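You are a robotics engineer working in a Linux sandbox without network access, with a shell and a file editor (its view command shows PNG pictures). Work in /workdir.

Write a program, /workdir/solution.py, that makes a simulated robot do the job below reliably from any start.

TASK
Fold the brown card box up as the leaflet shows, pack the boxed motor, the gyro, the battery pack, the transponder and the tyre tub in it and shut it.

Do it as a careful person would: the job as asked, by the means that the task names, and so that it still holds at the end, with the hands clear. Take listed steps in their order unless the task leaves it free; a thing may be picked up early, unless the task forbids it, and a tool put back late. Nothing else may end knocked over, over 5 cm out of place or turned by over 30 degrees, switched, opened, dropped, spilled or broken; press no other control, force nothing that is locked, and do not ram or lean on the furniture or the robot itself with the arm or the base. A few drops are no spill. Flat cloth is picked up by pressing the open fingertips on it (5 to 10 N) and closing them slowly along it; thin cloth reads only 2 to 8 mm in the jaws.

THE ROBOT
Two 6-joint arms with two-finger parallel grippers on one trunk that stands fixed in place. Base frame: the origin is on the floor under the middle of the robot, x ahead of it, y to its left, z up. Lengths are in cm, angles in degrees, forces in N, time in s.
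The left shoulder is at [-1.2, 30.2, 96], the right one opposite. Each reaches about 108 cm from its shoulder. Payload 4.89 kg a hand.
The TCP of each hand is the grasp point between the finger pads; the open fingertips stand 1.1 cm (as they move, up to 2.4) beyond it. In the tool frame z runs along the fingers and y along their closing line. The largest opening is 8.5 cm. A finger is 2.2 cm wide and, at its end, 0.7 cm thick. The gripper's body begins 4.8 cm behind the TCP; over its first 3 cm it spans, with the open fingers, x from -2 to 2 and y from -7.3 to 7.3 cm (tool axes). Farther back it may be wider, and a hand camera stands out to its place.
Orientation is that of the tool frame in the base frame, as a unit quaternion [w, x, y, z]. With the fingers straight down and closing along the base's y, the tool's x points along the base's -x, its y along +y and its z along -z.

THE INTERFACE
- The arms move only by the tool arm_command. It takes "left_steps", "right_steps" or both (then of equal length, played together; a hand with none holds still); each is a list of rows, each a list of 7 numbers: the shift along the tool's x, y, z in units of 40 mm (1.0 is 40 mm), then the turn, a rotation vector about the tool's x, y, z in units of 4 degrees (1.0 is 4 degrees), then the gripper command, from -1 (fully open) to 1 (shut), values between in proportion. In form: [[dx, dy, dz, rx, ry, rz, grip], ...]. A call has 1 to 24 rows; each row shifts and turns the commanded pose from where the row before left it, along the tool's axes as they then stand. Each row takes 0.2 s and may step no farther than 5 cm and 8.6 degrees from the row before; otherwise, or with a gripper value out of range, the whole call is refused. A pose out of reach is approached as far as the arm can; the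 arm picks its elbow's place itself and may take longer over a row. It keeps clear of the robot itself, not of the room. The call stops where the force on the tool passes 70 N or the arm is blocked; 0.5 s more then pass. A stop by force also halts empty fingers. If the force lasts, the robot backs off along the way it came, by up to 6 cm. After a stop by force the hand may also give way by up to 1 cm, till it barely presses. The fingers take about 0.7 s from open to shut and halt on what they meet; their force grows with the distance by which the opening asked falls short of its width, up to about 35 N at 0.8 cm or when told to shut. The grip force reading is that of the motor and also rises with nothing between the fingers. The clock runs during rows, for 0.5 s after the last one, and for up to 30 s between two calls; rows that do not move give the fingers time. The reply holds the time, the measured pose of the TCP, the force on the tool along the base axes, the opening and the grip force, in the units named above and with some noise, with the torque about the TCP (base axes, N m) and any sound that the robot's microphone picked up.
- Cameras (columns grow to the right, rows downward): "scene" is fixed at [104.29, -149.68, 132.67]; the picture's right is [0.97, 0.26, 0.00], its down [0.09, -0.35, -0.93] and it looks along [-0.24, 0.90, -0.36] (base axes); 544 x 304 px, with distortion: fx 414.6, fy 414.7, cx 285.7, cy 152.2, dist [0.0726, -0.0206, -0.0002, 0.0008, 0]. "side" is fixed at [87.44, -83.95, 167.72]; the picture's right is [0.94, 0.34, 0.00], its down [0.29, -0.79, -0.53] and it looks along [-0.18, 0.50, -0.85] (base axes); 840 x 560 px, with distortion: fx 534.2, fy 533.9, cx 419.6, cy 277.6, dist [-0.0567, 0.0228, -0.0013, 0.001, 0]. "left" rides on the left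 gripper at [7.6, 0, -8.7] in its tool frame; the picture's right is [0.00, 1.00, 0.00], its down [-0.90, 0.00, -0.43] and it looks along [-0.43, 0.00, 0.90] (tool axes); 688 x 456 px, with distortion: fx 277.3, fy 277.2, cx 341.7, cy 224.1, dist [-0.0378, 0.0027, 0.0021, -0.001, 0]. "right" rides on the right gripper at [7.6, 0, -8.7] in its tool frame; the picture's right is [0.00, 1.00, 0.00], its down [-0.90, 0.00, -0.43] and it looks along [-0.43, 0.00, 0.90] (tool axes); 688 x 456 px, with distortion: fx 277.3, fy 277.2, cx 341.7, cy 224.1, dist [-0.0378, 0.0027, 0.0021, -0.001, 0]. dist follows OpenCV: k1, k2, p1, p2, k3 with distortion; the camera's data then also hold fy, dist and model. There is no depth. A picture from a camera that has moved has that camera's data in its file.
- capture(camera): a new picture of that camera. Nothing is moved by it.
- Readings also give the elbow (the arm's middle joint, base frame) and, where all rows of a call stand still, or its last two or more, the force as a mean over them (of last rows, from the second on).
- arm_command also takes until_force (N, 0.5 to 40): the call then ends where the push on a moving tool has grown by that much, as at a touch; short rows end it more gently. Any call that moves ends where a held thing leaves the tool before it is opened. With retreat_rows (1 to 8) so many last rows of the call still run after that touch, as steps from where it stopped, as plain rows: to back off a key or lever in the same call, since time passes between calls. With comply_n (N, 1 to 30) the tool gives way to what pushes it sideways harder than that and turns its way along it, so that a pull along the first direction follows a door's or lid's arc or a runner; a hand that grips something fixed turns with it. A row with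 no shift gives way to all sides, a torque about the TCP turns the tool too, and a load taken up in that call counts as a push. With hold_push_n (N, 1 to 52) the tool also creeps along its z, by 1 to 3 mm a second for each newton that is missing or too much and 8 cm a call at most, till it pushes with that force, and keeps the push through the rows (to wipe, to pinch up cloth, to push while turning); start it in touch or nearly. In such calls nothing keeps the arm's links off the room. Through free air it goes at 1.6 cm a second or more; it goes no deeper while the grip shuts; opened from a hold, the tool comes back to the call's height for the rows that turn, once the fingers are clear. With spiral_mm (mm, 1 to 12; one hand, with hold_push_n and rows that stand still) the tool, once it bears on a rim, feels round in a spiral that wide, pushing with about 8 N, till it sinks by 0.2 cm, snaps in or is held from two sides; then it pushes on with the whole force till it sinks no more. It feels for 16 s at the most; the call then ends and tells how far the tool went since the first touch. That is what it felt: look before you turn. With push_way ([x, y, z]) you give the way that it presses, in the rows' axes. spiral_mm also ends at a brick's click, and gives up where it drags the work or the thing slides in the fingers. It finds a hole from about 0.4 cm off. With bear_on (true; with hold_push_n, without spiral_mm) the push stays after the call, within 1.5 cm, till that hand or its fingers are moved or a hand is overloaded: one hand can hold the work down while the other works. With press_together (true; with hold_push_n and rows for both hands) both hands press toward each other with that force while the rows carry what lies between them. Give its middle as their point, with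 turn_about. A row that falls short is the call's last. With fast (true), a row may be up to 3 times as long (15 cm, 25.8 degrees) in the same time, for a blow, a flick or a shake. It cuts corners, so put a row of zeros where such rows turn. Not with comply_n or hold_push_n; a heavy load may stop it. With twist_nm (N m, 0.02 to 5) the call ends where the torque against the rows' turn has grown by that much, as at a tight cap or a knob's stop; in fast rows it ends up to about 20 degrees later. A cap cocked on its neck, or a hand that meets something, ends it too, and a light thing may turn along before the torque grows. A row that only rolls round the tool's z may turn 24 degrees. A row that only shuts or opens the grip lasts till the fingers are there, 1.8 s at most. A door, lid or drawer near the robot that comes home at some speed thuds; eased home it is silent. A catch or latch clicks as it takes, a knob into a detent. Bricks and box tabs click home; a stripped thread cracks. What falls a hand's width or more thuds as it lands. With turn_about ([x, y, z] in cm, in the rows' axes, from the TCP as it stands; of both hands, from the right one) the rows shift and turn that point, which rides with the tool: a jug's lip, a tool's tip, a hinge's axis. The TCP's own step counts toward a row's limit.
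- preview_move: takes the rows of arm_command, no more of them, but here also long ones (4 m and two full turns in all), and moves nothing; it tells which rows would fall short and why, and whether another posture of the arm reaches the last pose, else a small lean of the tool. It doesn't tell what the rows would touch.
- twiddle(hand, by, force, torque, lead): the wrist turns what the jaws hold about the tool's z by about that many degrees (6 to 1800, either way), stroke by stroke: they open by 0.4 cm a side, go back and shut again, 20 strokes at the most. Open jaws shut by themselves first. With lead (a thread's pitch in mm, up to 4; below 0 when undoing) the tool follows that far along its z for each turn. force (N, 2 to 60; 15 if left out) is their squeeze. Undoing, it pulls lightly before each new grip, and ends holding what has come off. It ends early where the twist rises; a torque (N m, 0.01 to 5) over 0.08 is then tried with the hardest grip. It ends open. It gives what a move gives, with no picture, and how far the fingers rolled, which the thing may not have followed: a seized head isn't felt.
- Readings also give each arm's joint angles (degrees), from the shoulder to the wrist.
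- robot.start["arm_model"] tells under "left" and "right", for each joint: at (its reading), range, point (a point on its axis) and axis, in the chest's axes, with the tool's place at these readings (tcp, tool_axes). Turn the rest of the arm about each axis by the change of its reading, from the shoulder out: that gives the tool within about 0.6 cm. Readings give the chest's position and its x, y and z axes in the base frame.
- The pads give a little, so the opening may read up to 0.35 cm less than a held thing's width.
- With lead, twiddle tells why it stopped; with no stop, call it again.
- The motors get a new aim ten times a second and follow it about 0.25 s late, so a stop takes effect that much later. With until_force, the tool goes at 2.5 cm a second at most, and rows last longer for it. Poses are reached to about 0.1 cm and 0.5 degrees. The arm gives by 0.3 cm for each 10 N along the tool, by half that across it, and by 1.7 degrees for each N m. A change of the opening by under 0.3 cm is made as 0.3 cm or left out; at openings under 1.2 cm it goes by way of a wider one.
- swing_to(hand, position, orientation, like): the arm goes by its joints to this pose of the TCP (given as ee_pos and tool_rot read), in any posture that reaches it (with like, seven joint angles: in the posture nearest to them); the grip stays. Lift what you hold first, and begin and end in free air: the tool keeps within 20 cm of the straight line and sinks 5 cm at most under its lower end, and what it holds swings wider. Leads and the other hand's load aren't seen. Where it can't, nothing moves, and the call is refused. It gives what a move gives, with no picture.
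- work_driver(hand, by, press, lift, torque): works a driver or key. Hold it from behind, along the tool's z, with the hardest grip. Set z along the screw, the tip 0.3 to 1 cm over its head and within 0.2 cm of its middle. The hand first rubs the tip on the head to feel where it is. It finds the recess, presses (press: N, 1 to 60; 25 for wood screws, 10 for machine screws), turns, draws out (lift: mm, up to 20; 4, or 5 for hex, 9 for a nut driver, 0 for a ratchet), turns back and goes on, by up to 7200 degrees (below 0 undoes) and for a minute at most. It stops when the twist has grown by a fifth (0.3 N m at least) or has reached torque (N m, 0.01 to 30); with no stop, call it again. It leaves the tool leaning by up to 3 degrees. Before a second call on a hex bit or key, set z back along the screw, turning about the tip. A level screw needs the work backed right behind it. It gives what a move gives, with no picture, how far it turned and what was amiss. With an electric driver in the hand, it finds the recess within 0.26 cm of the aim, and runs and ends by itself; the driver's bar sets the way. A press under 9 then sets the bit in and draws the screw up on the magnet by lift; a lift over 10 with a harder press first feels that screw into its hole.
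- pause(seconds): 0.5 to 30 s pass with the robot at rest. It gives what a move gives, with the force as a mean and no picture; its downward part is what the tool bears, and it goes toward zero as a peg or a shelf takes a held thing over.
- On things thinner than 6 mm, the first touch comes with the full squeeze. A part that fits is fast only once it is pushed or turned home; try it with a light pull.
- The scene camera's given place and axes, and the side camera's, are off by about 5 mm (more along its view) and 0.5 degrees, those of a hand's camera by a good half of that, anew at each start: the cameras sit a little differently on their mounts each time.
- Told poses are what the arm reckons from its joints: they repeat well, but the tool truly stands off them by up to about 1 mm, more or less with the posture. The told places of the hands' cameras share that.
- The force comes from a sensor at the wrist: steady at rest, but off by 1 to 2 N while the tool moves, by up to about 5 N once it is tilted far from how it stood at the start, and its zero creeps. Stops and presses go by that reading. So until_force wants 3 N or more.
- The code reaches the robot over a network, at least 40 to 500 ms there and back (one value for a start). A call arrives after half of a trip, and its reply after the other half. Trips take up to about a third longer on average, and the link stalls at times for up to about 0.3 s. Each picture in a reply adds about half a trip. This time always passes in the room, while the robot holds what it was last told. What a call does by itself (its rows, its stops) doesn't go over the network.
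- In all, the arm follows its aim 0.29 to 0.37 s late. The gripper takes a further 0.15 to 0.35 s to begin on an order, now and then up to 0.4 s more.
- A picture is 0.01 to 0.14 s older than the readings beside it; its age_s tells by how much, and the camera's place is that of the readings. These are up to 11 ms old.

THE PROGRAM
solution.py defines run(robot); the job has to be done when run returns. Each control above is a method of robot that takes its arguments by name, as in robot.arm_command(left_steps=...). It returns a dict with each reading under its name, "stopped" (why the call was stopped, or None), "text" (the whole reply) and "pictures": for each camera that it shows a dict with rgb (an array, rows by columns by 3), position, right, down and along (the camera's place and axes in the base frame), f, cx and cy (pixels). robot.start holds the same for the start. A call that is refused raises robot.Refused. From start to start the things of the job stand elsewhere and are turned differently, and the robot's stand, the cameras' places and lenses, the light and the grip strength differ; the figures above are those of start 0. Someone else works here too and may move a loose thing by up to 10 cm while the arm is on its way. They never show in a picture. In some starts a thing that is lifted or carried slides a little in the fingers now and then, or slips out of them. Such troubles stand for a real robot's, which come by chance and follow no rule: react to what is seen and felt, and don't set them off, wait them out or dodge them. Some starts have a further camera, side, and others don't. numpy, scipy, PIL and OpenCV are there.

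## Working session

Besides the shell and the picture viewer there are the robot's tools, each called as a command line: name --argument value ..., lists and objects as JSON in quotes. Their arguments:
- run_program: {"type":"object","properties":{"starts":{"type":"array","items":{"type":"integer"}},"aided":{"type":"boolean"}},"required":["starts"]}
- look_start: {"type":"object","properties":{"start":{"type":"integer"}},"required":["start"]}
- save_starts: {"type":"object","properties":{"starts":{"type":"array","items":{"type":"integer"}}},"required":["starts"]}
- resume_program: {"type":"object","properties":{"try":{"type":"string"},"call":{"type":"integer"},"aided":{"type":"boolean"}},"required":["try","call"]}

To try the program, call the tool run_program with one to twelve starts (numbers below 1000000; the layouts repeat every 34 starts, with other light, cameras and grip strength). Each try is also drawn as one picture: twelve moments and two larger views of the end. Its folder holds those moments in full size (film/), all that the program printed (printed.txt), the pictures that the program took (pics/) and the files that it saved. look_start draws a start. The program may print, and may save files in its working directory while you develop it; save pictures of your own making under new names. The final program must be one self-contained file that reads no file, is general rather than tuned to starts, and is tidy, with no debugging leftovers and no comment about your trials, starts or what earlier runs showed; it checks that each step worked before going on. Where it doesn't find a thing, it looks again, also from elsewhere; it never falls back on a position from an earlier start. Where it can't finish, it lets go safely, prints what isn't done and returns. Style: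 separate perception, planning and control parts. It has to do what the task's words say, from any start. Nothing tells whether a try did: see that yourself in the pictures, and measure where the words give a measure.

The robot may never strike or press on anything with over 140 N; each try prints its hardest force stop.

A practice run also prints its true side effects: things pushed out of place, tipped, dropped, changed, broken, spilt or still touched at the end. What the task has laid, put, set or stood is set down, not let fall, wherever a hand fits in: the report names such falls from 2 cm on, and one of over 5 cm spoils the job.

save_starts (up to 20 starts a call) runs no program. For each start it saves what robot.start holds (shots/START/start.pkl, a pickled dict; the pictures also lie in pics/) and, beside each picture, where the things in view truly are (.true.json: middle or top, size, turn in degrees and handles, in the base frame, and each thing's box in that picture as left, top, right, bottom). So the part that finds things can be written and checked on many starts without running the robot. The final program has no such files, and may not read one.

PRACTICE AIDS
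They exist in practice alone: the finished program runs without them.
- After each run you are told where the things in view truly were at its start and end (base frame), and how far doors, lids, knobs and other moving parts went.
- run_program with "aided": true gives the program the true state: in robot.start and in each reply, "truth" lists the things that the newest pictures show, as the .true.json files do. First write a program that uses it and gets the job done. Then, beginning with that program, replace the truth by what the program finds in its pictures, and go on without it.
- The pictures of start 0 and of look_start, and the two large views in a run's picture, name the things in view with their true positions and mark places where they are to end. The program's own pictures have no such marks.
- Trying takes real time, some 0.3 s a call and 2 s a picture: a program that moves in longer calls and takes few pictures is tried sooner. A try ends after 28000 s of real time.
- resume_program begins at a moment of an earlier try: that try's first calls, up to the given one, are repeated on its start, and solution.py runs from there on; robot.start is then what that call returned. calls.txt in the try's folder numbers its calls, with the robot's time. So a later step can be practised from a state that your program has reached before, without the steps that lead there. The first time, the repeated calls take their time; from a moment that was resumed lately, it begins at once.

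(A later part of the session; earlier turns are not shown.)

run_program --starts '[14,16,17,19,21,22,23,24,25,27,29,45]' --aided true

```text
start 14: the program ran to its end; ended at 1505 s after 531 calls; force stops 0; side effects: none; picture: runs/070_start14/film.png
truly, at the start (base frame, cm): brown card box middle [77.4, -32.9, 74.1], turned 35.0 degrees; boxed motor middle [90.0, -57.1, 75.2], turned 110.0 degrees; brown card box inside top [77.3, -32.8, 74.3], turned 35.0 degrees; gyro middle [96.9, -48.7, 75.0], turned -167.0 degrees; battery pack middle [101.4, -41.6, 75.2], turned -79.0 degrees; transponder middle [48.2, -12.8, 75.0], turned -36.0 degrees; tyre tub middle [45.4, -4.2, 75.1], turned -106.0 degrees; brown card box lid flap middle [61.0, -9.7, 74.1], turned to 0.0 degrees (shut 90.0, open 0.0); brown card box left side middle [67.5, -40.0, 74.1], turned to 0.0 degrees (shut 90.0, open 0.0); brown card box left front ear middle [73.2, -48.1, 74.1], turned to -0.0 degrees (shut 90.0, open 0.0); brown card box left back ear middle [61.7, -31.9, 74.1], turned to 0.0 degrees (shut 90.0, open 0.0); brown card box lid middle [66.2, -17.1, 74.1], turned to 0.0 degrees (shut 90.0, open 0.0); brown card box right lid wing middle [75.1, -10.4, 74.1], turned to 0.0 degrees (shut 90.0, open 0.0); brown card box left lid wing middle [57.0, -23.2, 74.1], turned to 0.0 degrees (shut 90.0, open 0.0); card box leaflet middle [89.8, -9.1, 88.5], turned -45.0 degrees; brown card box back wall middle [71.7, -24.8, 74.1], turned to -0.0 degrees (shut 90.0, open 0.0)
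truly, at the end (base frame, cm): brown card box middle [67.6, -27.9, 74.1], turned 39.0 degrees; boxed motor middle [72.5, -27.4, 75.5], turned 128.0 degrees; brown card box inside top [67.5, -27.8, 74.3], turned 39.0 degrees; gyro middle [68.8, -22.6, 75.3], turned 128.0 degrees; battery pack middle [64.3, -26.2, 75.5], turned -41.0 degrees; transponder middle [68.5, -30.5, 75.3], turned -51.0 degrees; tyre tub middle [63.1, -31.4, 75.4], turned -107.0 degrees; brown card box lid middle [67.1, -27.4, 79.0], turned to 94.2 degrees (shut 90.0, open 0.0); brown card box wall top middle [72.0, -33.4, 79.3], turned to 89.2 degrees (shut 90.0, open 0.0); brown card box right lid wing middle [74.3, -21.9, 77.1], turned to 95.9 degrees (shut 90.0, open 0.0); brown card box right side middle [75.1, -21.8, 76.7], turned to 89.6 degrees (shut 90.0, open 0.0); brown card box right front ear middle [77.3, -29.2, 76.7], turned to 89.6 degrees (shut 90.0, open 0.0); brown card box lid flap middle [71.5, -32.8, 76.7], turned to 84.1 degrees (shut 90.0, open 0.0); brown card box inner wall middle [71.8, -33.2, 76.8], turned to 91.3 degrees (shut 90.0, open 0.0); brown card box right back ear middle [68.4, -18.1, 76.7], turned to 89.7 degrees (shut 90.0, open 0.0); brown card box front wall middle [72.2, -33.7, 76.7], turned to 89.5 degrees (shut 90.0, open 0.0)
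truly, parts that move: brown card box lid flap turns from 90 (shut) to 0 (open) degrees: 0 at the start, 0 to 94.2 on the way, 84.1 at the end; brown card box left side turns from 90 (shut) to 0 (open) degrees: 0 at the start, 0 to 145.9 on the way, 89.6 at the end; brown card box left front ear turns from 90 (shut) to 0 (open) degrees: -0 at the start, -29.9 to 164.3 on the way, 89.6 at the end; brown card box left back ear turns from 90 (shut) to 0 (open) degrees: 0 at the start, -29.9 to 163.1 on the way, 89.7 at the end; brown card box lid turns from 90 (shut) to 0 (open) degrees: 0 at the start, -0.5 to 94.2 on the way, 94.2 at the end; brown card box right lid wing turns from 90 (shut) to 0 (open) degrees: 0 at the start, 0 to 167.1 on the way, 95.9 at the end; brown card box left lid wing turns from 90 (shut) to 0 (open) degrees: 0 at the start, 0 to 143.5 on the way, 95.2 at the end; brown card box back wall turns from 90 (shut) to 0 (open) degrees: -0 at the start, -0.2 to 90.6 on the way, 87.7 at the end
[313] Mishap: the edge slipped off the finger.
[324] Mishap: the card has not stayed as it should on trying to fold the left wing up.
[531] The box is folded, packed and shut.

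start 16: the program ran to its end; ended at 1641 s after 562 calls; force stops 0; side effects: none; picture: runs/070_start16/film.png
truly, at the start (base frame, cm): brown card box middle [82.7, -24.1, 74.1], turned 36.0 degrees; boxed motor middle [99.9, -53.3, 75.2], turned 111.0 degrees; brown card box inside top [82.6, -24.0, 74.3], turned 36.0 degrees; gyro middle [104.4, -31.2, 75.0], turned 28.0 degrees; battery pack middle [96.3, -45.5, 75.2], turned -73.0 degrees; transponder middle [47.9, 0.0, 75.0], turned -21.0 degrees; tyre tub middle [63.1, 6.5, 75.1], turned 158.0 degrees; brown card box lid flap middle [65.9, -1.2, 74.1], turned to 0.0 degrees (shut 90.0, open 0.0); brown card box lid middle [71.2, -8.5, 74.1], turned to 0.0 degrees (shut 90.0, open 0.0); brown card box right lid wing middle [80.0, -1.6, 74.1], turned to 0.0 degrees (shut 90.0, open 0.0); brown card box left front ear middle [78.8, -39.4, 74.1], turned to -0.0 degrees (shut 90.0, open 0.0); brown card box left side middle [72.9, -31.4, 74.1], turned to 0.0 degrees (shut 90.0, open 0.0); brown card box left lid wing middle [62.1, -14.8, 74.1], turned to 0.0 degrees (shut 90.0, open 0.0); card box leaflet middle [96.9, -2.1, 88.5], turned -45.0 degrees; brown card box left back ear middle [67.0, -23.3, 74.1], turned to 0.0 degrees (shut 90.0, open 0.0); brown card box back wall middle [76.8, -16.1, 74.1], turned to -0.0 degrees (shut 90.0, open 0.0)
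truly, at the end (base frame, cm): brown card box middle [73.6, -25.8, 74.1], turned 36.0 degrees; boxed motor middle [74.0, -28.7, 75.5], turned 126.0 degrees; brown card box inside top [73.5, -25.7, 74.3], turned 36.0 degrees; gyro middle [78.1, -25.3, 75.3], turned -54.0 degrees; battery pack middle [74.9, -20.7, 75.5], turned -54.0 degrees; transponder middle [70.7, -23.9, 75.3], turned -54.0 degrees; tyre tub middle [68.4, -28.9, 75.4], turned 166.0 degrees; brown card box lid middle [73.2, -25.3, 79.0], turned to 94.3 degrees (shut 90.0, open 0.0); brown card box wall top middle [77.8, -31.6, 79.3], turned to 88.7 degrees (shut 90.0, open 0.0); brown card box right lid wing middle [80.6, -20.2, 77.1], turned to 95.2 degrees (shut 90.0, open 0.0); brown card box right side middle [81.4, -20.2, 76.7], turned to 89.6 degrees (shut 90.0, open 0.0); brown card box right front ear middle [83.2, -27.6, 76.7], turned to 89.6 degrees (shut 90.0, open 0.0); brown card box right back ear middle [74.9, -16.1, 76.7], turned to 89.9 degrees (shut 90.0, open 0.0); brown card box lid flap middle [77.3, -31.0, 76.7], turned to 84.0 degrees (shut 90.0, open 0.0); brown card box inner wall middle [77.6, -31.3, 76.8], turned to 91.8 degrees (shut 90.0, open 0.0); brown card box front wall middle [78.0, -31.9, 76.7], turned to 89.5 degrees (shut 90.0, open 0.0)
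truly, parts that move: brown card box lid flap turns from 90 (shut) to 0 (open) degrees: 0 at the start, 0 to 94 on the way, 84 at the end; brown card box lid turns from 90 (shut) to 0 (open) degrees: 0 at the start, -0.7 to 94.3 on the way, 94.3 at the end; brown card box right lid wing turns from 90 (shut) to 0 (open) degrees: 0 at the start, 0 to 142.3 on the way, 95.2 at the end; brown card box left front ear turns from 90 (shut) to 0 (open) degrees: -0 at the start, -28.7 to 165.4 on the way, 89.6 at the end; brown card box left side turns from 90 (shut) to 0 (open) degrees: 0 at the start, 0 to 145.3 on the way, 89.6 at the end; brown card box left lid wing turns from 90 (shut) to 0 (open) degrees: 0 at the start, 0 to 166.2 on the way, 95.7 at the end; brown card box left back ear turns from 90 (shut) to 0 (open) degrees: 0 at the start, -28.7 to 165.2 on the way, 89.8 at the end; brown card box back wall turns from 90 (shut) to 0 (open) degrees: -0 at the start, -0.2 to 90.6 on the way, 87.7 at the end
[114] Mishap: the edge slipped off the finger.
[125] Mishap: the card has not stayed as it should on trying to fold the right side up.
[362] Mishap: the edge slipped off the finger.
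[372] Mishap: the card has not stayed as it should on trying to fold the right wing up.
[562] The box is folded, packed and shut.

start 17: the program ran to its end; ended at 1464 s after 497 calls; force stops 0; side effects: none; picture: runs/070_start17/film.png
truly, at the start (base frame, cm): brown card box middle [75.2, -32.9, 74.1], turned 33.0 degrees; boxed motor middle [99.2, -54.2, 75.2], turned 11.0 degrees; brown card box inside top [75.1, -32.8, 74.3], turned 33.0 degrees; gyro middle [93.6, -51.1, 75.0], turned -140.0 degrees; battery pack middle [102.3, -41.0, 75.2], turned 4.0 degrees; transponder middle [49.2, -0.2, 75.0], turned 107.0 degrees; tyre tub middle [45.7, -11.0, 75.1], turned 73.0 degrees; brown card box lid flap middle [59.8, -9.0, 74.1], turned to 0.0 degrees (shut 90.0, open 0.0); brown card box lid middle [64.7, -16.6, 74.1], turned to 0.0 degrees (shut 90.0, open 0.0); brown card box right lid wing middle [73.9, -10.3, 74.1], turned to 0.0 degrees (shut 90.0, open 0.0); brown card box left lid wing middle [55.2, -22.4, 74.1], turned to 0.0 degrees (shut 90.0, open 0.0); brown card box left side middle [64.9, -39.6, 74.1], turned to 0.0 degrees (shut 90.0, open 0.0); card box leaflet middle [89.8, -9.1, 88.5], turned -45.0 degrees; brown card box left back ear middle [59.6, -31.2, 74.1], turned to 0.0 degrees (shut 90.0, open 0.0); brown card box left front ear middle [70.4, -48.0, 74.1], turned to -0.0 degrees (shut 90.0, open 0.0); brown card box back wall middle [69.8, -24.5, 74.1], turned to -0.0 degrees (shut 90.0, open 0.0)
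truly, at the end (base frame, cm): brown card box middle [68.0, -26.4, 74.1], turned 42.0 degrees; boxed motor middle [68.2, -28.7, 75.5], turned -48.0 degrees; brown card box inside top [67.9, -26.3, 74.3], turned 42.0 degrees; gyro middle [68.3, -20.6, 75.3], turned -48.0 degrees; battery pack middle [72.1, -25.3, 75.5], turned -48.0 degrees; transponder middle [64.6, -24.4, 75.3], turned 132.0 degrees; tyre tub middle [62.7, -29.6, 75.4], turned 66.0 degrees; brown card box lid middle [67.5, -25.9, 79.0], turned to 94.3 degrees (shut 90.0, open 0.0); brown card box wall top middle [72.8, -31.7, 79.3], turned to 87.4 degrees (shut 90.0, open 0.0); brown card box right lid wing middle [74.4, -20.1, 77.1], turned to 95.5 degrees (shut 90.0, open 0.0); brown card box right side middle [75.2, -20.0, 76.7], turned to 89.6 degrees (shut 90.0, open 0.0); brown card box right front ear middle [77.8, -27.2, 76.7], turned to 89.6 degrees (shut 90.0, open 0.0); brown card box inner wall middle [72.5, -31.5, 76.8], turned to 92.5 degrees (shut 90.0, open 0.0); brown card box lid flap middle [72.2, -31.1, 76.7], turned to 84.7 degrees (shut 90.0, open 0.0); brown card box front wall middle [73.0, -32.0, 76.7], turned to 89.5 degrees (shut 90.0, open 0.0); brown card box right back ear middle [68.3, -16.6, 76.7], turned to 89.4 degrees (shut 90.0, open 0.0)
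truly, parts that move: brown card box lid flap turns from 90 (shut) to 0 (open) degrees: 0 at the start, 0 to 95.6 on the way, 84.7 at the end; brown card box lid turns from 90 (shut) to 0 (open) degrees: 0 at the start, -0.6 to 94.3 on the way, 94.3 at the end; brown card box right lid wing turns from 90 (shut) to 0 (open) degrees: 0 at the start, 0 to 164.6 on the way, 95.5 at the end; brown card box left lid wing turns from 90 (shut) to 0 (open) degrees: 0 at the start, 0 to 166.8 on the way, 96.2 at the end; brown card box left side turns from 90 (shut) to 0 (open) degrees: 0 at the start, 0 to 147.2 on the way, 90.1 at the end; brown card box left back ear turns from 90 (shut) to 0 (open) degrees: 0 at the start, -40 to 164.4 on the way, 89.5 at the end; brown card box left front ear turns from 90 (shut) to 0 (open) degrees: -0 at the start, -40 to 165.7 on the way, 89.6 at the end; brown card box back wall turns from 90 (shut) to 0 (open) degrees: -0 at the start, -0.1 to 90.6 on the way, 87.7 at the end
[377] Mishap: the fingers met something beside the gyro.
[497] The box is folded, packed and shut.

start 19: the program ran to its end; ended at 1622 s after 591 calls; force stops 0; side effects: none; picture: runs/070_start19/film.png
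truly, at the start (base frame, cm): brown card box middle [75.8, -30.0, 74.1], turned 61.0 degrees; boxed motor middle [102.7, -35.4, 75.2], turned 176.0 degrees; brown card box inside top [75.7, -30.0, 74.3], turned 61.0 degrees; gyro middle [96.8, -44.0, 75.0], turned -163.0 degrees; battery pack middle [93.1, -62.6, 75.2], turned 104.0 degrees; transponder middle [55.4, -4.1, 75.0], turned 96.0 degrees; tyre tub middle [46.4, -11.8, 75.1], turned -28.0 degrees; brown card box left lid wing middle [53.1, -30.2, 74.1], turned to 0.0 degrees (shut 90.0, open 0.0); brown card box right lid wing middle [63.9, -10.7, 74.1], turned to 0.0 degrees (shut 90.0, open 0.0); brown card box left back ear middle [61.2, -35.9, 74.1], turned to 0.0 degrees (shut 90.0, open 0.0); brown card box lid flap middle [50.9, -16.3, 74.1], turned to 0.0 degrees (shut 90.0, open 0.0); brown card box lid middle [58.8, -20.6, 74.1], turned to 0.0 degrees (shut 90.0, open 0.0); brown card box right back ear middle [73.0, -14.6, 74.1], turned to 0.0 degrees (shut 90.0, open 0.0); brown card box left side middle [69.9, -40.7, 74.1], turned to 0.0 degrees (shut 90.0, open 0.0); card box leaflet middle [89.8, -9.1, 88.5], turned -45.0 degrees; brown card box back wall middle [67.1, -25.2, 74.1], turned to -0.0 degrees (shut 90.0, open 0.0)
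truly, at the end (base frame, cm): brown card box middle [71.2, -30.2, 74.1], turned 47.0 degrees; boxed motor middle [75.8, -28.8, 75.5], turned 137.0 degrees; brown card box inside top [71.1, -30.1, 74.3], turned 47.0 degrees; gyro middle [71.2, -24.8, 75.3], turned 138.0 degrees; battery pack middle [67.7, -28.9, 75.5], turned 137.0 degrees; transponder middle [71.9, -33.0, 75.3], turned 138.0 degrees; tyre tub middle [66.6, -34.5, 75.4], turned -39.0 degrees; brown card box lid middle [70.7, -29.8, 79.1], turned to 93.7 degrees (shut 90.0, open 0.0); brown card box right lid wing middle [77.0, -23.3, 77.2], turned to 95.3 degrees (shut 90.0, open 0.0); brown card box wall top middle [76.4, -35.1, 79.3], turned to 89.4 degrees (shut 90.0, open 0.0); brown card box right side middle [77.7, -23.1, 76.7], turned to 89.5 degrees (shut 90.0, open 0.0); brown card box right back ear middle [70.6, -20.4, 76.7], turned to 89.5 degrees (shut 90.0, open 0.0); brown card box right front ear middle [81.0, -30.1, 76.7], turned to 89.6 degrees (shut 90.0, open 0.0); brown card box back wall middle [65.7, -25.1, 76.7], turned to 87.6 degrees (shut 90.0, open 0.0); brown card box lid flap middle [75.8, -34.5, 76.8], turned to 85.3 degrees (shut 90.0, open 0.0); brown card box inner wall middle [76.1, -34.8, 76.7], turned to 90.5 degrees (shut 90.0, open 0.0)
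truly, parts that move: brown card box left lid wing turns from 90 (shut) to 0 (open) degrees: 0 at the start, 0 to 167.6 on the way, 96.2 at the end; brown card box right lid wing turns from 90 (shut) to 0 (open) degrees: 0 at the start, 0 to 165.7 on the way, 95.3 at the end; brown card box left back ear turns from 90 (shut) to 0 (open) degrees: 0 at the start, -32.2 to 164.3 on the way, 89.4 at the end; brown card box lid flap turns from 90 (shut) to 0 (open) degrees: 0 at the start, 0 to 95.8 on the way, 85.3 at the end; brown card box lid turns from 90 (shut) to 0 (open) degrees: 0 at the start, -0.6 to 93.7 on the way, 93.7 at the end; brown card box right back ear turns from 90 (shut) to 0 (open) degrees: 0 at the start, -23 to 165.9 on the way, 89.5 at the end; brown card box left side turns from 90 (shut) to 0 (open) degrees: 0 at the start, 0 to 128 on the way, 89.5 at the end; brown card box back wall turns from 90 (shut) to 0 (open) degrees: -0 at the start, -0.1 to 90.6 on the way, 87.6 at the end
[87] Mishap: the edge slipped off the finger.
[96] Mishap: the card has not stayed as it should on trying to fold the left side up.
[124] Mishap: the edge slipped off the finger.
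[133] Mishap: the card has not stayed as it should on trying to fold the left side up.
[177] Mishap: the edge slipped off the finger.
[187] Mishap: the card has not stayed as it should on trying to fold the right side up.
[474] Mishap: the part cannot be set down in its place.
[523] Mishap: the fingers did not close on the tyre tub.
[591] The box is folded, packed and shut.

start 21: the program ran to its end; ended at 1681 s after 601 calls; force stops 0; side effects: none; picture: runs/070_start21/film.png
truly, at the start (base frame, cm): brown card box middle [78.7, -31.0, 74.1], turned 39.0 degrees; boxed motor middle [109.5, -53.1, 75.2], turned -94.0 degrees; brown card box inside top [78.6, -30.8, 74.3], turned 39.0 degrees; gyro middle [101.1, -43.5, 75.0], turned -53.0 degrees; battery pack middle [97.0, -57.8, 75.2], turned 138.0 degrees; transponder middle [49.8, -7.0, 75.0], turned -167.0 degrees; tyre tub middle [65.8, 8.7, 75.1], turned -111.0 degrees; brown card box lid flap middle [60.8, -8.9, 74.1], turned to 0.0 degrees (shut 90.0, open 0.0); brown card box lid middle [66.4, -15.9, 74.1], turned to 0.0 degrees (shut 90.0, open 0.0); brown card box right lid wing middle [74.9, -8.6, 74.1], turned to 0.0 degrees (shut 90.0, open 0.0); brown card box left lid wing middle [57.6, -22.7, 74.1], turned to 0.0 degrees (shut 90.0, open 0.0); card box leaflet middle [89.8, -9.1, 88.5], turned -45.0 degrees; brown card box back wall middle [72.4, -23.2, 74.1], turned to -0.0 degrees (shut 90.0, open 0.0); brown card box left back ear middle [63.0, -31.0, 74.1], turned to 0.0 degrees (shut 90.0, open 0.0); brown card box right back ear middle [81.9, -15.6, 74.1], turned to 0.0 degrees (shut 90.0, open 0.0); brown card box left side middle [69.2, -38.7, 74.1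], turned to 0.0 degrees (shut 90.0, open 0.0)
truly, at the end (base frame, cm): brown card box middle [71.1, -29.6, 74.1], turned 43.0 degrees; boxed motor middle [71.9, -31.9, 75.5], turned -46.0 degrees; brown card box inside top [71.0, -29.5, 74.3], turned 43.0 degrees; gyro middle [75.8, -28.3, 75.3], turned -45.0 degrees; battery pack middle [71.4, -24.1, 75.5], turned 134.0 degrees; transponder middle [67.6, -27.9, 75.3], turned 133.0 degrees; tyre tub middle [66.6, -33.0, 75.4], turned -116.0 degrees; brown card box lid middle [70.6, -29.1, 79.1], turned to 93.9 degrees (shut 90.0, open 0.0); brown card box wall top middle [76.0, -34.7, 79.3], turned to 88.1 degrees (shut 90.0, open 0.0); brown card box right lid wing middle [77.3, -23.1, 77.1], turned to 95.3 degrees (shut 90.0, open 0.0); brown card box right side middle [78.1, -22.9, 76.7], turned to 89.5 degrees (shut 90.0, open 0.0); brown card box right front ear middle [80.9, -30.1, 76.7], turned to 89.6 degrees (shut 90.0, open 0.0); brown card box lid flap middle [75.4, -34.2, 76.8], turned to 84.6 degrees (shut 90.0, open 0.0); brown card box inner wall middle [75.8, -34.5, 76.8], turned to 92.3 degrees (shut 90.0, open 0.0); brown card box front wall middle [76.2, -35.0, 76.7], turned to 89.5 degrees (shut 90.0, open 0.0); brown card box right back ear middle [71.2, -19.8, 76.7], turned to 89.6 degrees (shut 90.0, open 0.0)
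truly, parts that move: brown card box lid flap turns from 90 (shut) to 0 (open) degrees: 0 at the start, 0 to 93.9 on the way, 84.6 at the end; brown card box lid turns from 90 (shut) to 0 (open) degrees: 0 at the start, -0.6 to 93.9 on the way, 93.9 at the end; brown card box right lid wing turns from 90 (shut) to 0 (open) degrees: 0 at the start, 0 to 166.2 on the way, 95.3 at the end; brown card box left lid wing turns from 90 (shut) to 0 (open) degrees: 0 at the start, 0 to 165.5 on the way, 95.3 at the end; brown card box back wall turns from 90 (shut) to 0 (open) degrees: -0 at the start, -0.2 to 90.6 on the way, 87.6 at the end; brown card box left back ear turns from 90 (shut) to 0 (open) degrees: 0 at the start, -39.7 to 163.3 on the way, 89.5 at the end; brown card box right back ear turns from 90 (shut) to 0 (open) degrees: 0 at the start, -20 to 162.5 on the way, 89.6 at the end; brown card box left side turns from 90 (shut) to 0 (open) degrees: 0 at the start, 0 to 147.2 on the way, 89.7 at the end
[108] Mishap: the edge slipped off the finger.
[121] Mishap: the card has not stayed as it should on trying to fold the right side up.
[261] Mishap: the finger does not meet the card's edge.
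[270] Mishap: the card has not stayed as it should on trying to crease the top of the front wall.
[326] Mishap: the edge slipped off the finger.
[335] Mishap: the card has not stayed as it should on trying to roll the front wall over the ears.
[601] The box is folded, packed and shut.

start 22: the program ran to its end; ended at 1278 s after 488 calls; force stops 0; side effects: none; picture: runs/070_start22/film.png
truly, at the start (base frame, cm): brown card box middle [73.9, -28.6, 74.1], turned 45.0 degrees; boxed motor middle [109.0, -40.3, 75.2], turned -117.0 degrees; brown card box inside top [73.8, -28.4, 74.3], turned 45.0 degrees; gyro middle [92.8, -47.9, 75.0], turned -28.0 degrees; battery pack middle [98.4, -43.9, 75.2], turned -67.0 degrees; transponder middle [44.8, 0.9, 75.0], turned 13.0 degrees; tyre tub middle [68.0, 5.6, 75.1], turned -26.0 degrees; brown card box lid flap middle [53.8, -8.5, 74.1], turned to 0.0 degrees (shut 90.0, open 0.0); brown card box right lid wing middle [67.8, -6.8, 74.1], turned to 0.0 degrees (shut 90.0, open 0.0); brown card box lid middle [60.2, -14.9, 74.1], turned to 0.0 degrees (shut 90.0, open 0.0); brown card box left back ear middle [58.3, -30.2, 74.1], turned to 0.0 degrees (shut 90.0, open 0.0); brown card box left side middle [65.3, -37.2, 74.1], turned to 0.0 degrees (shut 90.0, open 0.0); brown card box left lid wing middle [52.1, -22.5, 74.1], turned to 0.0 degrees (shut 90.0, open 0.0); brown card box right back ear middle [75.5, -12.9, 74.1], turned to 0.0 degrees (shut 90.0, open 0.0); brown card box back wall middle [66.9, -21.5, 74.1], turned to -0.0 degrees (shut 90.0, open 0.0); card box leaflet middle [89.9, -8.8, 88.5], turned -45.0 degrees
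truly, at the end (base frame, cm): brown card box middle [67.8, -26.9, 74.2], turned 44.0 degrees; boxed motor middle [109.0, -40.3, 75.2], turned -117.0 degrees; brown card box inside top [67.7, -26.8, 74.3], turned 44.0 degrees; gyro middle [92.8, -47.9, 75.0], turned -28.0 degrees; battery pack middle [98.4, -43.9, 75.2], turned -67.0 degrees; transponder middle [46.2, 8.0, 75.0], turned 12.0 degrees; tyre tub middle [68.0, 5.6, 75.1], turned -26.0 degrees; brown card box right back ear middle [67.8, -17.1, 76.7], turned to 91.2 degrees (shut 90.0, open 0.0); brown card box right side middle [74.8, -20.1, 76.7], turned to 89.3 degrees (shut 90.0, open 0.0); brown card box back wall middle [60.9, -19.7, 74.2], turned to -0.1 degrees (shut 90.0, open 0.0); brown card box left back ear middle [58.1, -26.7, 76.7], turned to 93.2 degrees (shut 90.0, open 0.0); brown card box lid middle [54.3, -13.0, 74.1], turned to 0.0 degrees (shut 90.0, open 0.0); brown card box right lid wing middle [62.1, -5.0, 74.2], turned to 0.5 degrees (shut 90.0, open 0.0); brown card box wall top middle [72.8, -32.0, 79.3], turned to 84.1 degrees (shut 90.0, open 0.0); brown card box right front ear middle [77.6, -27.3, 76.7], turned to 89.6 degrees (shut 90.0, open 0.0); brown card box inner wall middle [72.5, -31.7, 76.8], turned to 95.0 degrees (shut 90.0, open 0.0)
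truly, parts that move: brown card box lid flap turns from 90 (shut) to 0 (open) degrees: 0 at the start, 0 to 0.2 on the way, 0.2 at the end; brown card box right lid wing turns from 90 (shut) to 0 (open) degrees: 0 at the start, 0 to 0.5 on the way, 0.5 at the end; brown card box lid turns from 90 (shut) to 0 (open) degrees: 0 at the start, -0.1 to 0.1 on the way, 0 at the end; brown card box left back ear turns from 90 (shut) to 0 (open) degrees: 0 at the start, -44.8 to 165.1 on the way, 93.2 at the end; brown card box left side turns from 90 (shut) to 0 (open) degrees: 0 at the start, 0 to 148.8 on the way, 89.6 at the end; brown card box left lid wing turns from 90 (shut) to 0 (open) degrees: 0 at the start, 0 to 0.1 on the way, 0.1 at the end; brown card box right back ear turns from 90 (shut) to 0 (open) degrees: 0 at the start, -34.9 to 162.1 on the way, 91.2 at the end; brown card box back wall turns from 90 (shut) to 0 (open) degrees: -0 at the start, -0.1 to 0.5 on the way, -0.1 at the end
[298] Mishap: the edge slipped off the finger.
[309] Mishap: the card has not stayed as it should on trying to fold the left wing up.
[336] Mishap: the edge slipped off the finger.
[347] Mishap: the card has not stayed as it should on trying to fold the left wing up.
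[372] Mishap: the edge slipped off the finger.
[383] Mishap: the card has not stayed as it should on trying to fold the left wing up.
[407] Mishap: the edge slipped off the finger.
[418] Mishap: the card has not stayed as it should on trying to fold the left wing up.
[442] Mishap: the edge slipped off the finger.
[453] Mishap: the card has not stayed as it should on trying to fold the left wing up.
[477] Mishap: the edge slipped off the finger.
[488] Mishap: the card has not stayed as it should on trying to fold the left wing up.
[488] Stopped: no success in 6 tries. Not done: fold the left wing up; fold the right wing up; fold the flap up; pack the boxed motor; pack the gyro; pack the battery pack; pack the transponder; pack the tyre tub; raise the lid; shut the box.

start 23: the program ran to its end; ended at 1510 s after 555 calls; force stops 0; side effects: none; picture: runs/070_start23/film.png
truly, at the start (base frame, cm): brown card box middle [80.0, -28.9, 74.1], turned 55.0 degrees; boxed motor middle [95.0, -54.6, 75.2], turned -79.0 degrees; brown card box inside top [79.9, -28.8, 74.3], turned 55.0 degrees; gyro middle [88.6, -50.0, 75.0], turned -109.0 degrees; battery pack middle [106.2, -46.5, 75.2], turned -64.0 degrees; transponder middle [64.7, 18.0, 75.0], turned -111.0 degrees; tyre tub middle [62.2, 2.6, 75.1], turned 20.0 degrees; brown card box left back ear middle [64.9, -33.1, 74.1], turned to 0.0 degrees (shut 90.0, open 0.0); brown card box left side middle [73.0, -38.8, 74.1], turned to 0.0 degrees (shut 90.0, open 0.0); brown card box left lid wing middle [57.5, -26.6, 74.1], turned to 0.0 degrees (shut 90.0, open 0.0); brown card box right lid wing middle [70.3, -8.4, 74.1], turned to 0.0 degrees (shut 90.0, open 0.0); brown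 card box lid flap middle [56.8, -12.5, 74.1], turned to 0.0 degrees (shut 90.0, open 0.0); card box leaflet middle [93.4, -5.6, 88.5], turned -45.0 degrees; brown card box left front ear middle [81.1, -44.6, 74.1], turned to -0.0 degrees (shut 90.0, open 0.0); brown card box back wall middle [71.9, -23.1, 74.1], turned to -0.0 degrees (shut 90.0, open 0.0); brown card box right back ear middle [78.9, -13.2, 74.1], turned to 0.0 degrees (shut 90.0, open 0.0)
truly, at the end (base frame, cm): brown card box middle [73.5, -28.1, 74.1], turned 55.0 degrees; boxed motor middle [77.8, -26.2, 75.5], turned -35.0 degrees; brown card box inside top [73.3, -28.0, 74.3], turned 55.0 degrees; gyro middle [73.0, -22.8, 75.3], turned -36.0 degrees; battery pack middle [70.0, -27.1, 75.5], turned 145.0 degrees; transponder middle [74.9, -30.9, 75.3], turned -36.0 degrees; tyre tub middle [69.7, -32.5, 75.4], turned 22.0 degrees; brown card box lid middle [72.9, -27.7, 79.0], turned to 94.4 degrees (shut 90.0, open 0.0); brown card box wall top middle [79.3, -32.2, 79.3], turned to 90.1 degrees (shut 90.0, open 0.0); brown card box left lid wing middle [67.9, -35.2, 77.1], turned to 95.2 degrees (shut 90.0, open 0.0); brown card box left side middle [67.9, -36.0, 76.7], turned to 89.6 degrees (shut 90.0, open 0.0); brown card box left front ear middle [75.4, -37.7, 76.7], turned to 89.6 degrees (shut 90.0, open 0.0); brown card box left back ear middle [63.8, -29.6, 76.7], turned to 89.5 degrees (shut 90.0, open 0.0); brown card box lid flap middle [78.6, -31.8, 76.6], turned to 84.0 degrees (shut 90.0, open 0.0); brown card box inner wall middle [79.0, -32.0, 76.7], turned to 90.4 degrees (shut 90.0, open 0.0); brown card box front wall middle [79.5, -32.4, 76.7], turned to 89.5 degrees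 (shut 90.0, open 0.0)
truly, parts that move: brown card box left back ear turns from 90 (shut) to 0 (open) degrees: 0 at the start, -38.6 to 161.7 on the way, 89.5 at the end; brown card box left side turns from 90 (shut) to 0 (open) degrees: 0 at the start, 0 to 146.8 on the way, 89.6 at the end; brown card box left lid wing turns from 90 (shut) to 0 (open) degrees: 0 at the start, 0 to 144.3 on the way, 95.2 at the end; brown card box right lid wing turns from 90 (shut) to 0 (open) degrees: 0 at the start, 0 to 167.2 on the way, 95.9 at the end; brown card box lid flap turns from 90 (shut) to 0 (open) degrees: 0 at the start, 0 to 93.4 on the way, 84 at the end; brown card box left front ear turns from 90 (shut) to 0 (open) degrees: -0 at the start, -38.6 to 165.3 on the way, 89.6 at the end; brown card box back wall turns from 90 (shut) to 0 (open) degrees: -0 at the start, -0.2 to 90.5 on the way, 87.7 at the end; brown card box right back ear turns from 90 (shut) to 0 (open) degrees: 0 at the start, -31.8 to 166.5 on the way, 89.5 at the end
[95] Mishap: the edge slipped off the finger.
[105] Mishap: the card has not stayed as it should on trying to fold the right side up.
[310] Mishap: the edge slipped off the finger.
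[318] Mishap: the card has not stayed as it should on trying to fold the left wing up.
[319] Mishap: a pose was out of reach.
[343] Mishap: the edge slipped off the finger.
[351] Mishap: the card has not stayed as it should on trying to fold the left wing up.
[352] Mishap: a pose was out of reach.
[555] The box is folded, packed and shut.

start 24: the program ran to its end; ended at 1495 s after 518 calls; force stops 1, the hardest at 70 N; side effects: none; picture: runs/070_start24/film.png
truly, at the start (base frame, cm): brown card box middle [76.5, -27.8, 74.1], turned 54.0 degrees; boxed motor middle [107.6, -32.2, 75.2], turned -26.0 degrees; brown card box inside top [76.4, -27.7, 74.3], turned 54.0 degrees; gyro middle [108.7, -48.5, 75.0], turned 81.0 degrees; battery pack middle [83.2, -55.4, 75.2], turned 150.0 degrees; transponder middle [49.7, 7.2, 75.0], turned -114.0 degrees; tyre tub middle [62.9, 3.4, 75.1], turned -85.0 degrees; brown card box left back ear middle [61.3, -31.8, 74.1], turned to 0.0 degrees (shut 90.0, open 0.0); brown card box left lid wing middle [54.0, -25.2, 74.1], turned to 0.0 degrees (shut 90.0, open 0.0); brown card box left side middle [69.3, -37.7, 74.1], turned to 0.0 degrees (shut 90.0, open 0.0); brown card box right lid wing middle [67.1, -7.2, 74.1], turned to 0.0 degrees (shut 90.0, open 0.0); brown card box left front ear middle [77.4, -43.6, 74.1], turned to -0.0 degrees (shut 90.0, open 0.0); brown card box lid flap middle [53.5, -11.1, 74.1], turned to 0.0 degrees (shut 90.0, open 0.0); brown card box back wall middle [68.4, -21.9, 74.1], turned to -0.0 degrees (shut 90.0, open 0.0); brown card box lid middle [60.8, -16.4, 74.1], turned to 0.0 degrees (shut 90.0, open 0.0); brown card box right back ear middle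 [75.7, -12.1, 74.1], turned to 0.0 degrees (shut 90.0, open 0.0)
truly, at the end (base frame, cm): brown card box middle [71.2, -29.9, 74.1], turned 50.0 degrees; boxed motor middle [75.4, -28.0, 75.5], turned -41.0 degrees; brown card box inside top [71.1, -29.8, 74.3], turned 50.0 degrees; gyro middle [72.3, -32.4, 75.3], turned 140.0 degrees; battery pack middle [71.0, -24.4, 75.5], turned 139.0 degrees; transponder middle [67.8, -28.4, 75.3], turned -41.0 degrees; tyre tub middle [66.7, -34.1, 75.4], turned -92.0 degrees; brown card box lid middle [70.7, -29.4, 79.0], turned to 94.5 degrees (shut 90.0, open 0.0); brown card box wall top middle [76.6, -34.4, 79.3], turned to 89.5 degrees (shut 90.0, open 0.0); brown card box left lid wing middle [65.0, -36.4, 77.1], turned to 95.8 degrees (shut 90.0, open 0.0); brown card box left side middle [65.0, -37.2, 76.7], turned to 90.1 degrees (shut 90.0, open 0.0); brown card box left front ear middle [72.3, -39.6, 76.7], turned to 89.6 degrees (shut 90.0, open 0.0); brown card box inner wall middle [76.4, -34.2, 76.7], turned to 90.2 degrees (shut 90.0, open 0.0); brown card box lid flap middle [76.0, -33.9, 76.6], turned to 84.7 degrees (shut 90.0, open 0.0); brown card box left back ear middle [61.4, -30.5, 76.7], turned to 89.5 degrees (shut 90.0, open 0.0); brown card box front wall middle [76.9, -34.7, 76.7], turned to 89.5 degrees (shut 90.0, open 0.0)
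truly, parts that move: brown card box left back ear turns from 90 (shut) to 0 (open) degrees: 0 at the start, -39.8 to 164.5 on the way, 89.5 at the end; brown card box left lid wing turns from 90 (shut) to 0 (open) degrees: 0 at the start, 0 to 166.6 on the way, 95.8 at the end; brown card box left side turns from 90 (shut) to 0 (open) degrees: 0 at the start, 0 to 147.2 on the way, 90.1 at the end; brown card box right lid wing turns from 90 (shut) to 0 (open) degrees: 0 at the start, 0 to 167.9 on the way, 96.2 at the end; brown card box left front ear turns from 90 (shut) to 0 (open) degrees: -0 at the start, -39.9 to 164.6 on the way, 89.6 at the end; brown card box lid flap turns from 90 (shut) to 0 (open) degrees: 0 at the start, 0 to 93.3 on the way, 84.7 at the end; brown card box back wall turns from 90 (shut) to 0 (open) degrees: -0 at the start, -0.2 to 90.6 on the way, 87.7 at the end; brown card box lid turns from 90 (shut) to 0 (open) degrees: 0 at the start, -0.6 to 94.5 on the way, 94.5 at the end
[405] Mishap: the gyro is not in sight.
[468] Mishap: stopped in row 6 (right hand): the force on the tool passed its limit at 70 N (the readings are from after the stop); the commanded pose is now the measured one.
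[483] Mishap: the card has not stayed as it should on trying to shut the box.
[518] The box is folded, packed and shut.

start 25: the program ran to its end; ended at 1429 s after 526 calls; force stops 0; side effects: none; picture: runs/070_start25/film.png
truly, at the start (base frame, cm): brown card box middle [64.8, -24.8, 74.1], turned -133.0 degrees; boxed motor middle [99.1, -62.2, 75.2], turned -9.0 degrees; brown card box inside top [64.9, -24.9, 74.3], turned -133.0 degrees; gyro middle [102.4, -39.7, 75.0], turned 26.0 degrees; battery pack middle [96.6, -52.3, 75.2], turned -86.0 degrees; transponder middle [59.4, -0.8, 75.0], turned 39.0 degrees; tyre tub middle [41.3, 3.4, 75.1], turned -153.0 degrees; brown card box left front ear middle [65.7, -9.1, 74.1], turned to -0.0 degrees (shut 90.0, open 0.0); brown card box right back ear middle [63.8, -40.5, 74.1], turned to 0.0 degrees (shut 90.0, open 0.0); card box leaflet middle [86.1, -10.5, 88.5], turned -44.0 degrees; brown card box right lid wing middle [71.8, -46.4, 74.1], turned to 0.0 degrees (shut 90.0, open 0.0); brown card box right side middle [56.5, -33.8, 74.1], turned to -0.0 degrees (shut 90.0, open 0.0); brown card box inner wall middle [53.2, -14.2, 74.1], turned to -0.0 degrees (shut 90.0, open 0.0); brown card box left side middle [73.0, -15.8, 74.1], turned to 0.0 degrees (shut 90.0, open 0.0); brown card box wall top middle [55.3, -16.1, 74.1], turned to -0.0 degrees (shut 90.0, open 0.0); brown card box front wall middle [57.4, -18.1, 74.1], turned to -0.0 degrees (shut 90.0, open 0.0)
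truly, at the end (base frame, cm): brown card box middle [50.7, -20.6, 74.1], turned -131.0 degrees; boxed motor middle [49.3, -18.0, 75.5], turned -40.0 degrees; brown card box inside top [50.9, -20.7, 74.3], turned -131.0 degrees; gyro middle [46.1, -22.1, 75.3], turned -40.0 degrees; battery pack middle [54.1, -21.9, 75.5], turned -41.0 degrees; transponder middle [50.8, -26.1, 75.3], turned -40.0 degrees; tyre tub middle [54.8, -16.6, 75.4], turned -147.0 degrees; brown card box lid middle [51.3, -21.0, 78.9], turned to 94.8 degrees (shut 90.0, open 0.0); brown card box right lid wing middle [45.2, -27.7, 77.0], turned to 95.7 degrees (shut 90.0, open 0.0); brown card box wall top middle [45.3, -16.0, 79.3], turned to 88.8 degrees (shut 90.0, open 0.0); brown card box right side middle [44.4, -27.9, 76.7], turned to 89.7 degrees (shut 90.0, open 0.0); brown card box right back ear middle [51.7, -30.4, 76.7], turned to 89.5 degrees (shut 90.0, open 0.0); brown card box right front ear middle [41.0, -21.1, 76.7], turned to 89.6 degrees (shut 90.0, open 0.0); brown card box back wall middle [56.4, -25.5, 76.7], turned to 87.7 degrees (shut 90.0, open 0.0); brown card box inner wall middle [45.6, -16.2, 76.8], turned to 91.7 degrees (shut 90.0, open 0.0); brown card box lid flap middle [45.9, -16.5, 76.5], turned to 83.4 degrees (shut 90.0, open 0.0)
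truly, parts that move: brown card box left front ear turns from 90 (shut) to 0 (open) degrees: -0 at the start, -33.5 to 164.6 on the way, 89.6 at the end; brown card box right back ear turns from 90 (shut) to 0 (open) degrees: 0 at the start, -42.7 to 165.4 on the way, 89.5 at the end; brown card box right lid wing turns from 90 (shut) to 0 (open) degrees: 0 at the start, 0 to 167.3 on the way, 95.7 at the end; brown card box right side turns from 90 (shut) to 0 (open) degrees: -0 at the start, -0 to 147.9 on the way, 89.7 at the end; brown card box inner wall turns from 90 (shut) to 0 (open) degrees: -0 at the start, -1 to 109.2 on the way, 91.7 at the end; brown card box left side turns from 90 (shut) to 0 (open) degrees: 0 at the start, 0 to 146.1 on the way, 89.7 at the end; brown card box wall top turns from 90 (shut) to 0 (open) degrees: -0 at the start, -0 to 144.7 on the way, 88.8 at the end; brown card box front wall turns from 90 (shut) to 0 (open) degrees: -0 at the start, -0.1 to 90.5 on the way, 89.5 at the end
[289] Mishap: the edge slipped off the finger.
[298] Mishap: the card has not stayed as it should on trying to fold the left wing up.
[526] The box is folded, packed and shut.

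start 27: the program ran to its end; ended at 1439 s after 526 calls; force stops 1, the hardest at 70 N; side effects: none; picture: runs/070_start27/film.png
truly, at the start (base frame, cm): brown card box middle [76.0, -31.5, 74.1], turned 47.0 degrees; boxed motor middle [103.4, -39.4, 75.2], turned 159.0 degrees; brown card box inside top [75.8, -31.4, 74.3], turned 47.0 degrees; gyro middle [87.4, -53.2, 75.0], turned -92.0 degrees; battery pack middle [104.8, -48.3, 75.2], turned 26.0 degrees; transponder middle [43.9, 4.4, 75.0], turned 61.0 degrees; tyre tub middle [54.1, 0.7, 75.1], turned -160.0 degrees; brown card box left back ear middle [60.4, -33.6, 74.1], turned to 0.0 degrees (shut 90.0, open 0.0); brown card box left side middle [67.6, -40.4, 74.1], turned to 0.0 degrees (shut 90.0, open 0.0); brown card box left lid wing middle [53.9, -26.1, 74.1], turned to 0.0 degrees (shut 90.0, open 0.0); brown card box left front ear middle [74.9, -47.3, 74.1], turned to -0.0 degrees (shut 90.0, open 0.0); brown card box lid flap middle [55.2, -12.1, 74.1], turned to 0.0 degrees (shut 90.0, open 0.0); brown card box right lid wing middle [69.2, -9.9, 74.1], turned to 0.0 degrees (shut 90.0, open 0.0); brown card box back wall middle [68.7, -24.7, 74.1], turned to -0.0 degrees (shut 90.0, open 0.0); brown card box lid middle [61.8, -18.2, 74.1], turned to 0.0 degrees (shut 90.0, open 0.0); brown card box front wall middle [83.2, -38.3, 74.1], turned to -0.0 degrees (shut 90.0, open 0.0)
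truly, at the end (base frame, cm): brown card box middle [67.0, -26.2, 74.1], turned 47.0 degrees; boxed motor middle [63.4, -24.8, 75.5], turned 137.0 degrees; brown card box inside top [66.9, -26.1, 74.3], turned 47.0 degrees; gyro middle [67.2, -20.7, 75.3], turned -44.0 degrees; battery pack middle [68.0, -28.8, 75.5], turned -44.0 degrees; transponder middle [71.4, -24.8, 75.3], turned 137.0 degrees; tyre tub middle [62.4, -30.2, 75.4], turned -147.0 degrees; brown card box left back ear middle [57.2, -26.3, 76.7], turned to 89.5 degrees (shut 90.0, open 0.0); brown card box left lid wing middle [60.5, -32.5, 77.0], turned to 95.8 degrees (shut 90.0, open 0.0); brown card box left side middle [60.4, -33.2, 76.7], turned to 90.1 degrees (shut 90.0, open 0.0); brown card box lid middle [66.5, -25.7, 79.0], turned to 94.5 degrees (shut 90.0, open 0.0); brown card box back wall middle [61.6, -21.1, 76.7], turned to 87.7 degrees (shut 90.0, open 0.0); brown card box wall top middle [72.2, -31.1, 79.3], turned to 89.0 degrees (shut 90.0, open 0.0); brown card box right lid wing middle [72.9, -19.4, 77.0], turned to 95.6 degrees (shut 90.0, open 0.0); brown card box right side middle [73.7, -19.2, 76.7], turned to 89.8 degrees (shut 90.0, open 0.0); brown card box right back ear middle [66.5, -16.4, 76.7], turned to 89.5 degrees (shut 90.0, open 0.0)
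truly, parts that move: brown card box left back ear turns from 90 (shut) to 0 (open) degrees: 0 at the start, -40.1 to 163.8 on the way, 89.5 at the end; brown card box left side turns from 90 (shut) to 0 (open) degrees: 0 at the start, 0 to 147.4 on the way, 90.1 at the end; brown card box left lid wing turns from 90 (shut) to 0 (open) degrees: 0 at the start, 0 to 167.1 on the way, 95.8 at the end; brown card box left front ear turns from 90 (shut) to 0 (open) degrees: -0 at the start, -40.2 to 168.4 on the way, 89.6 at the end; brown card box lid flap turns from 90 (shut) to 0 (open) degrees: 0 at the start, 0 to 93.9 on the way, 84.4 at the end; brown card box right lid wing turns from 90 (shut) to 0 (open) degrees: 0 at the start, 0 to 166.4 on the way, 95.6 at the end; brown card box back wall turns from 90 (shut) to 0 (open) degrees: -0 at the start, -0.2 to 90.6 on the way, 87.7 at the end; brown card box lid turns from 90 (shut) to 0 (open) degrees: 0 at the start, -0.6 to 94.5 on the way, 94.5 at the end
[105] Mishap: the edge slipped off the finger.
[115] Mishap: the card has not stayed as it should on trying to fold the right side up.
[477] Mishap: stopped in row 6 (right hand): the force on the tool passed its limit at 70 N (the readings are from after the stop); the commanded pose is now the measured one.
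[492] Mishap: the card has not stayed as it should on trying to shut the box.
[526] The box is folded, packed and shut.

start 29: the program ran to its end; ended at 1623 s after 557 calls; force stops 0; side effects: none; picture: runs/070_start29/film.png
truly, at the start (base frame, cm): brown card box middle [76.5, -31.1, 74.1], turned 48.0 degrees; boxed motor middle [101.5, -39.0, 75.2], turned -139.0 degrees; brown card box inside top [76.4, -31.0, 74.3], turned 48.0 degrees; gyro middle [100.3, -54.5, 75.0], turned 46.0 degrees; battery pack middle [110.6, -32.0, 75.2], turned 53.0 degrees; transponder middle [62.2, 0.2, 75.0], turned 40.0 degrees; tyre tub middle [46.1, -10.0, 75.1], turned -94.0 degrees; brown card box lid flap middle [55.3, -12.2, 74.1], turned to 0.0 degrees (shut 90.0, open 0.0); brown card box right lid wing middle [69.2, -9.7, 74.1], turned to 0.0 degrees (shut 90.0, open 0.0); brown card box lid middle [62.0, -18.2, 74.1], turned to 0.0 degrees (shut 90.0, open 0.0); brown card box left back ear middle [61.0, -33.6, 74.1], turned to 0.0 degrees (shut 90.0, open 0.0); brown card box left lid wing middle [54.4, -26.3, 74.1], turned to 0.0 degrees (shut 90.0, open 0.0); brown card box right back ear middle [77.3, -15.4, 74.1], turned to 0.0 degrees (shut 90.0, open 0.0); card box leaflet middle [89.8, -9.1, 88.5], turned -45.0 degrees; brown card box left side middle [68.4, -40.2, 74.1], turned to 0.0 degrees (shut 90.0, open 0.0); brown card box back wall middle [69.1, -24.5, 74.1], turned to -0.0 degrees (shut 90.0, open 0.0)
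truly, at the end (base frame, cm): brown card box middle [67.6, -26.3, 74.1], turned 49.0 degrees; boxed motor middle [72.4, -24.9, 75.5], turned 139.0 degrees; brown card box inside top [67.4, -26.2, 74.3], turned 49.0 degrees; gyro middle [100.3, -54.5, 75.0], turned 46.0 degrees; battery pack middle [64.3, -24.9, 75.5], turned -42.0 degrees; transponder middle [67.7, -21.4, 75.3], turned -41.0 degrees; tyre tub middle [64.0, -30.1, 75.4], turned -110.0 degrees; brown card box left back ear middle [57.7, -26.7, 76.7], turned to 89.5 degrees (shut 90.0, open 0.0); brown card box left lid wing middle [61.2, -32.8, 77.0], turned to 95.2 degrees (shut 90.0, open 0.0); brown card box left side middle [61.2, -33.6, 76.7], turned to 89.8 degrees (shut 90.0, open 0.0); brown card box lid middle [67.0, -25.8, 78.9], turned to 94.8 degrees (shut 90.0, open 0.0); brown card box back wall middle [61.9, -21.3, 76.7], turned to 87.7 degrees (shut 90.0, open 0.0); brown card box wall top middle [72.9, -31.0, 79.3], turned to 88.5 degrees (shut 90.0, open 0.0); brown card box right lid wing middle [73.1, -19.3, 77.0], turned to 96.2 degrees (shut 90.0, open 0.0); brown card box right side middle [73.9, -19.1, 76.7], turned to 89.8 degrees (shut 90.0, open 0.0); brown card box right back ear middle [66.7, -16.5, 76.7], turned to 89.5 degrees (shut 90.0, open 0.0)
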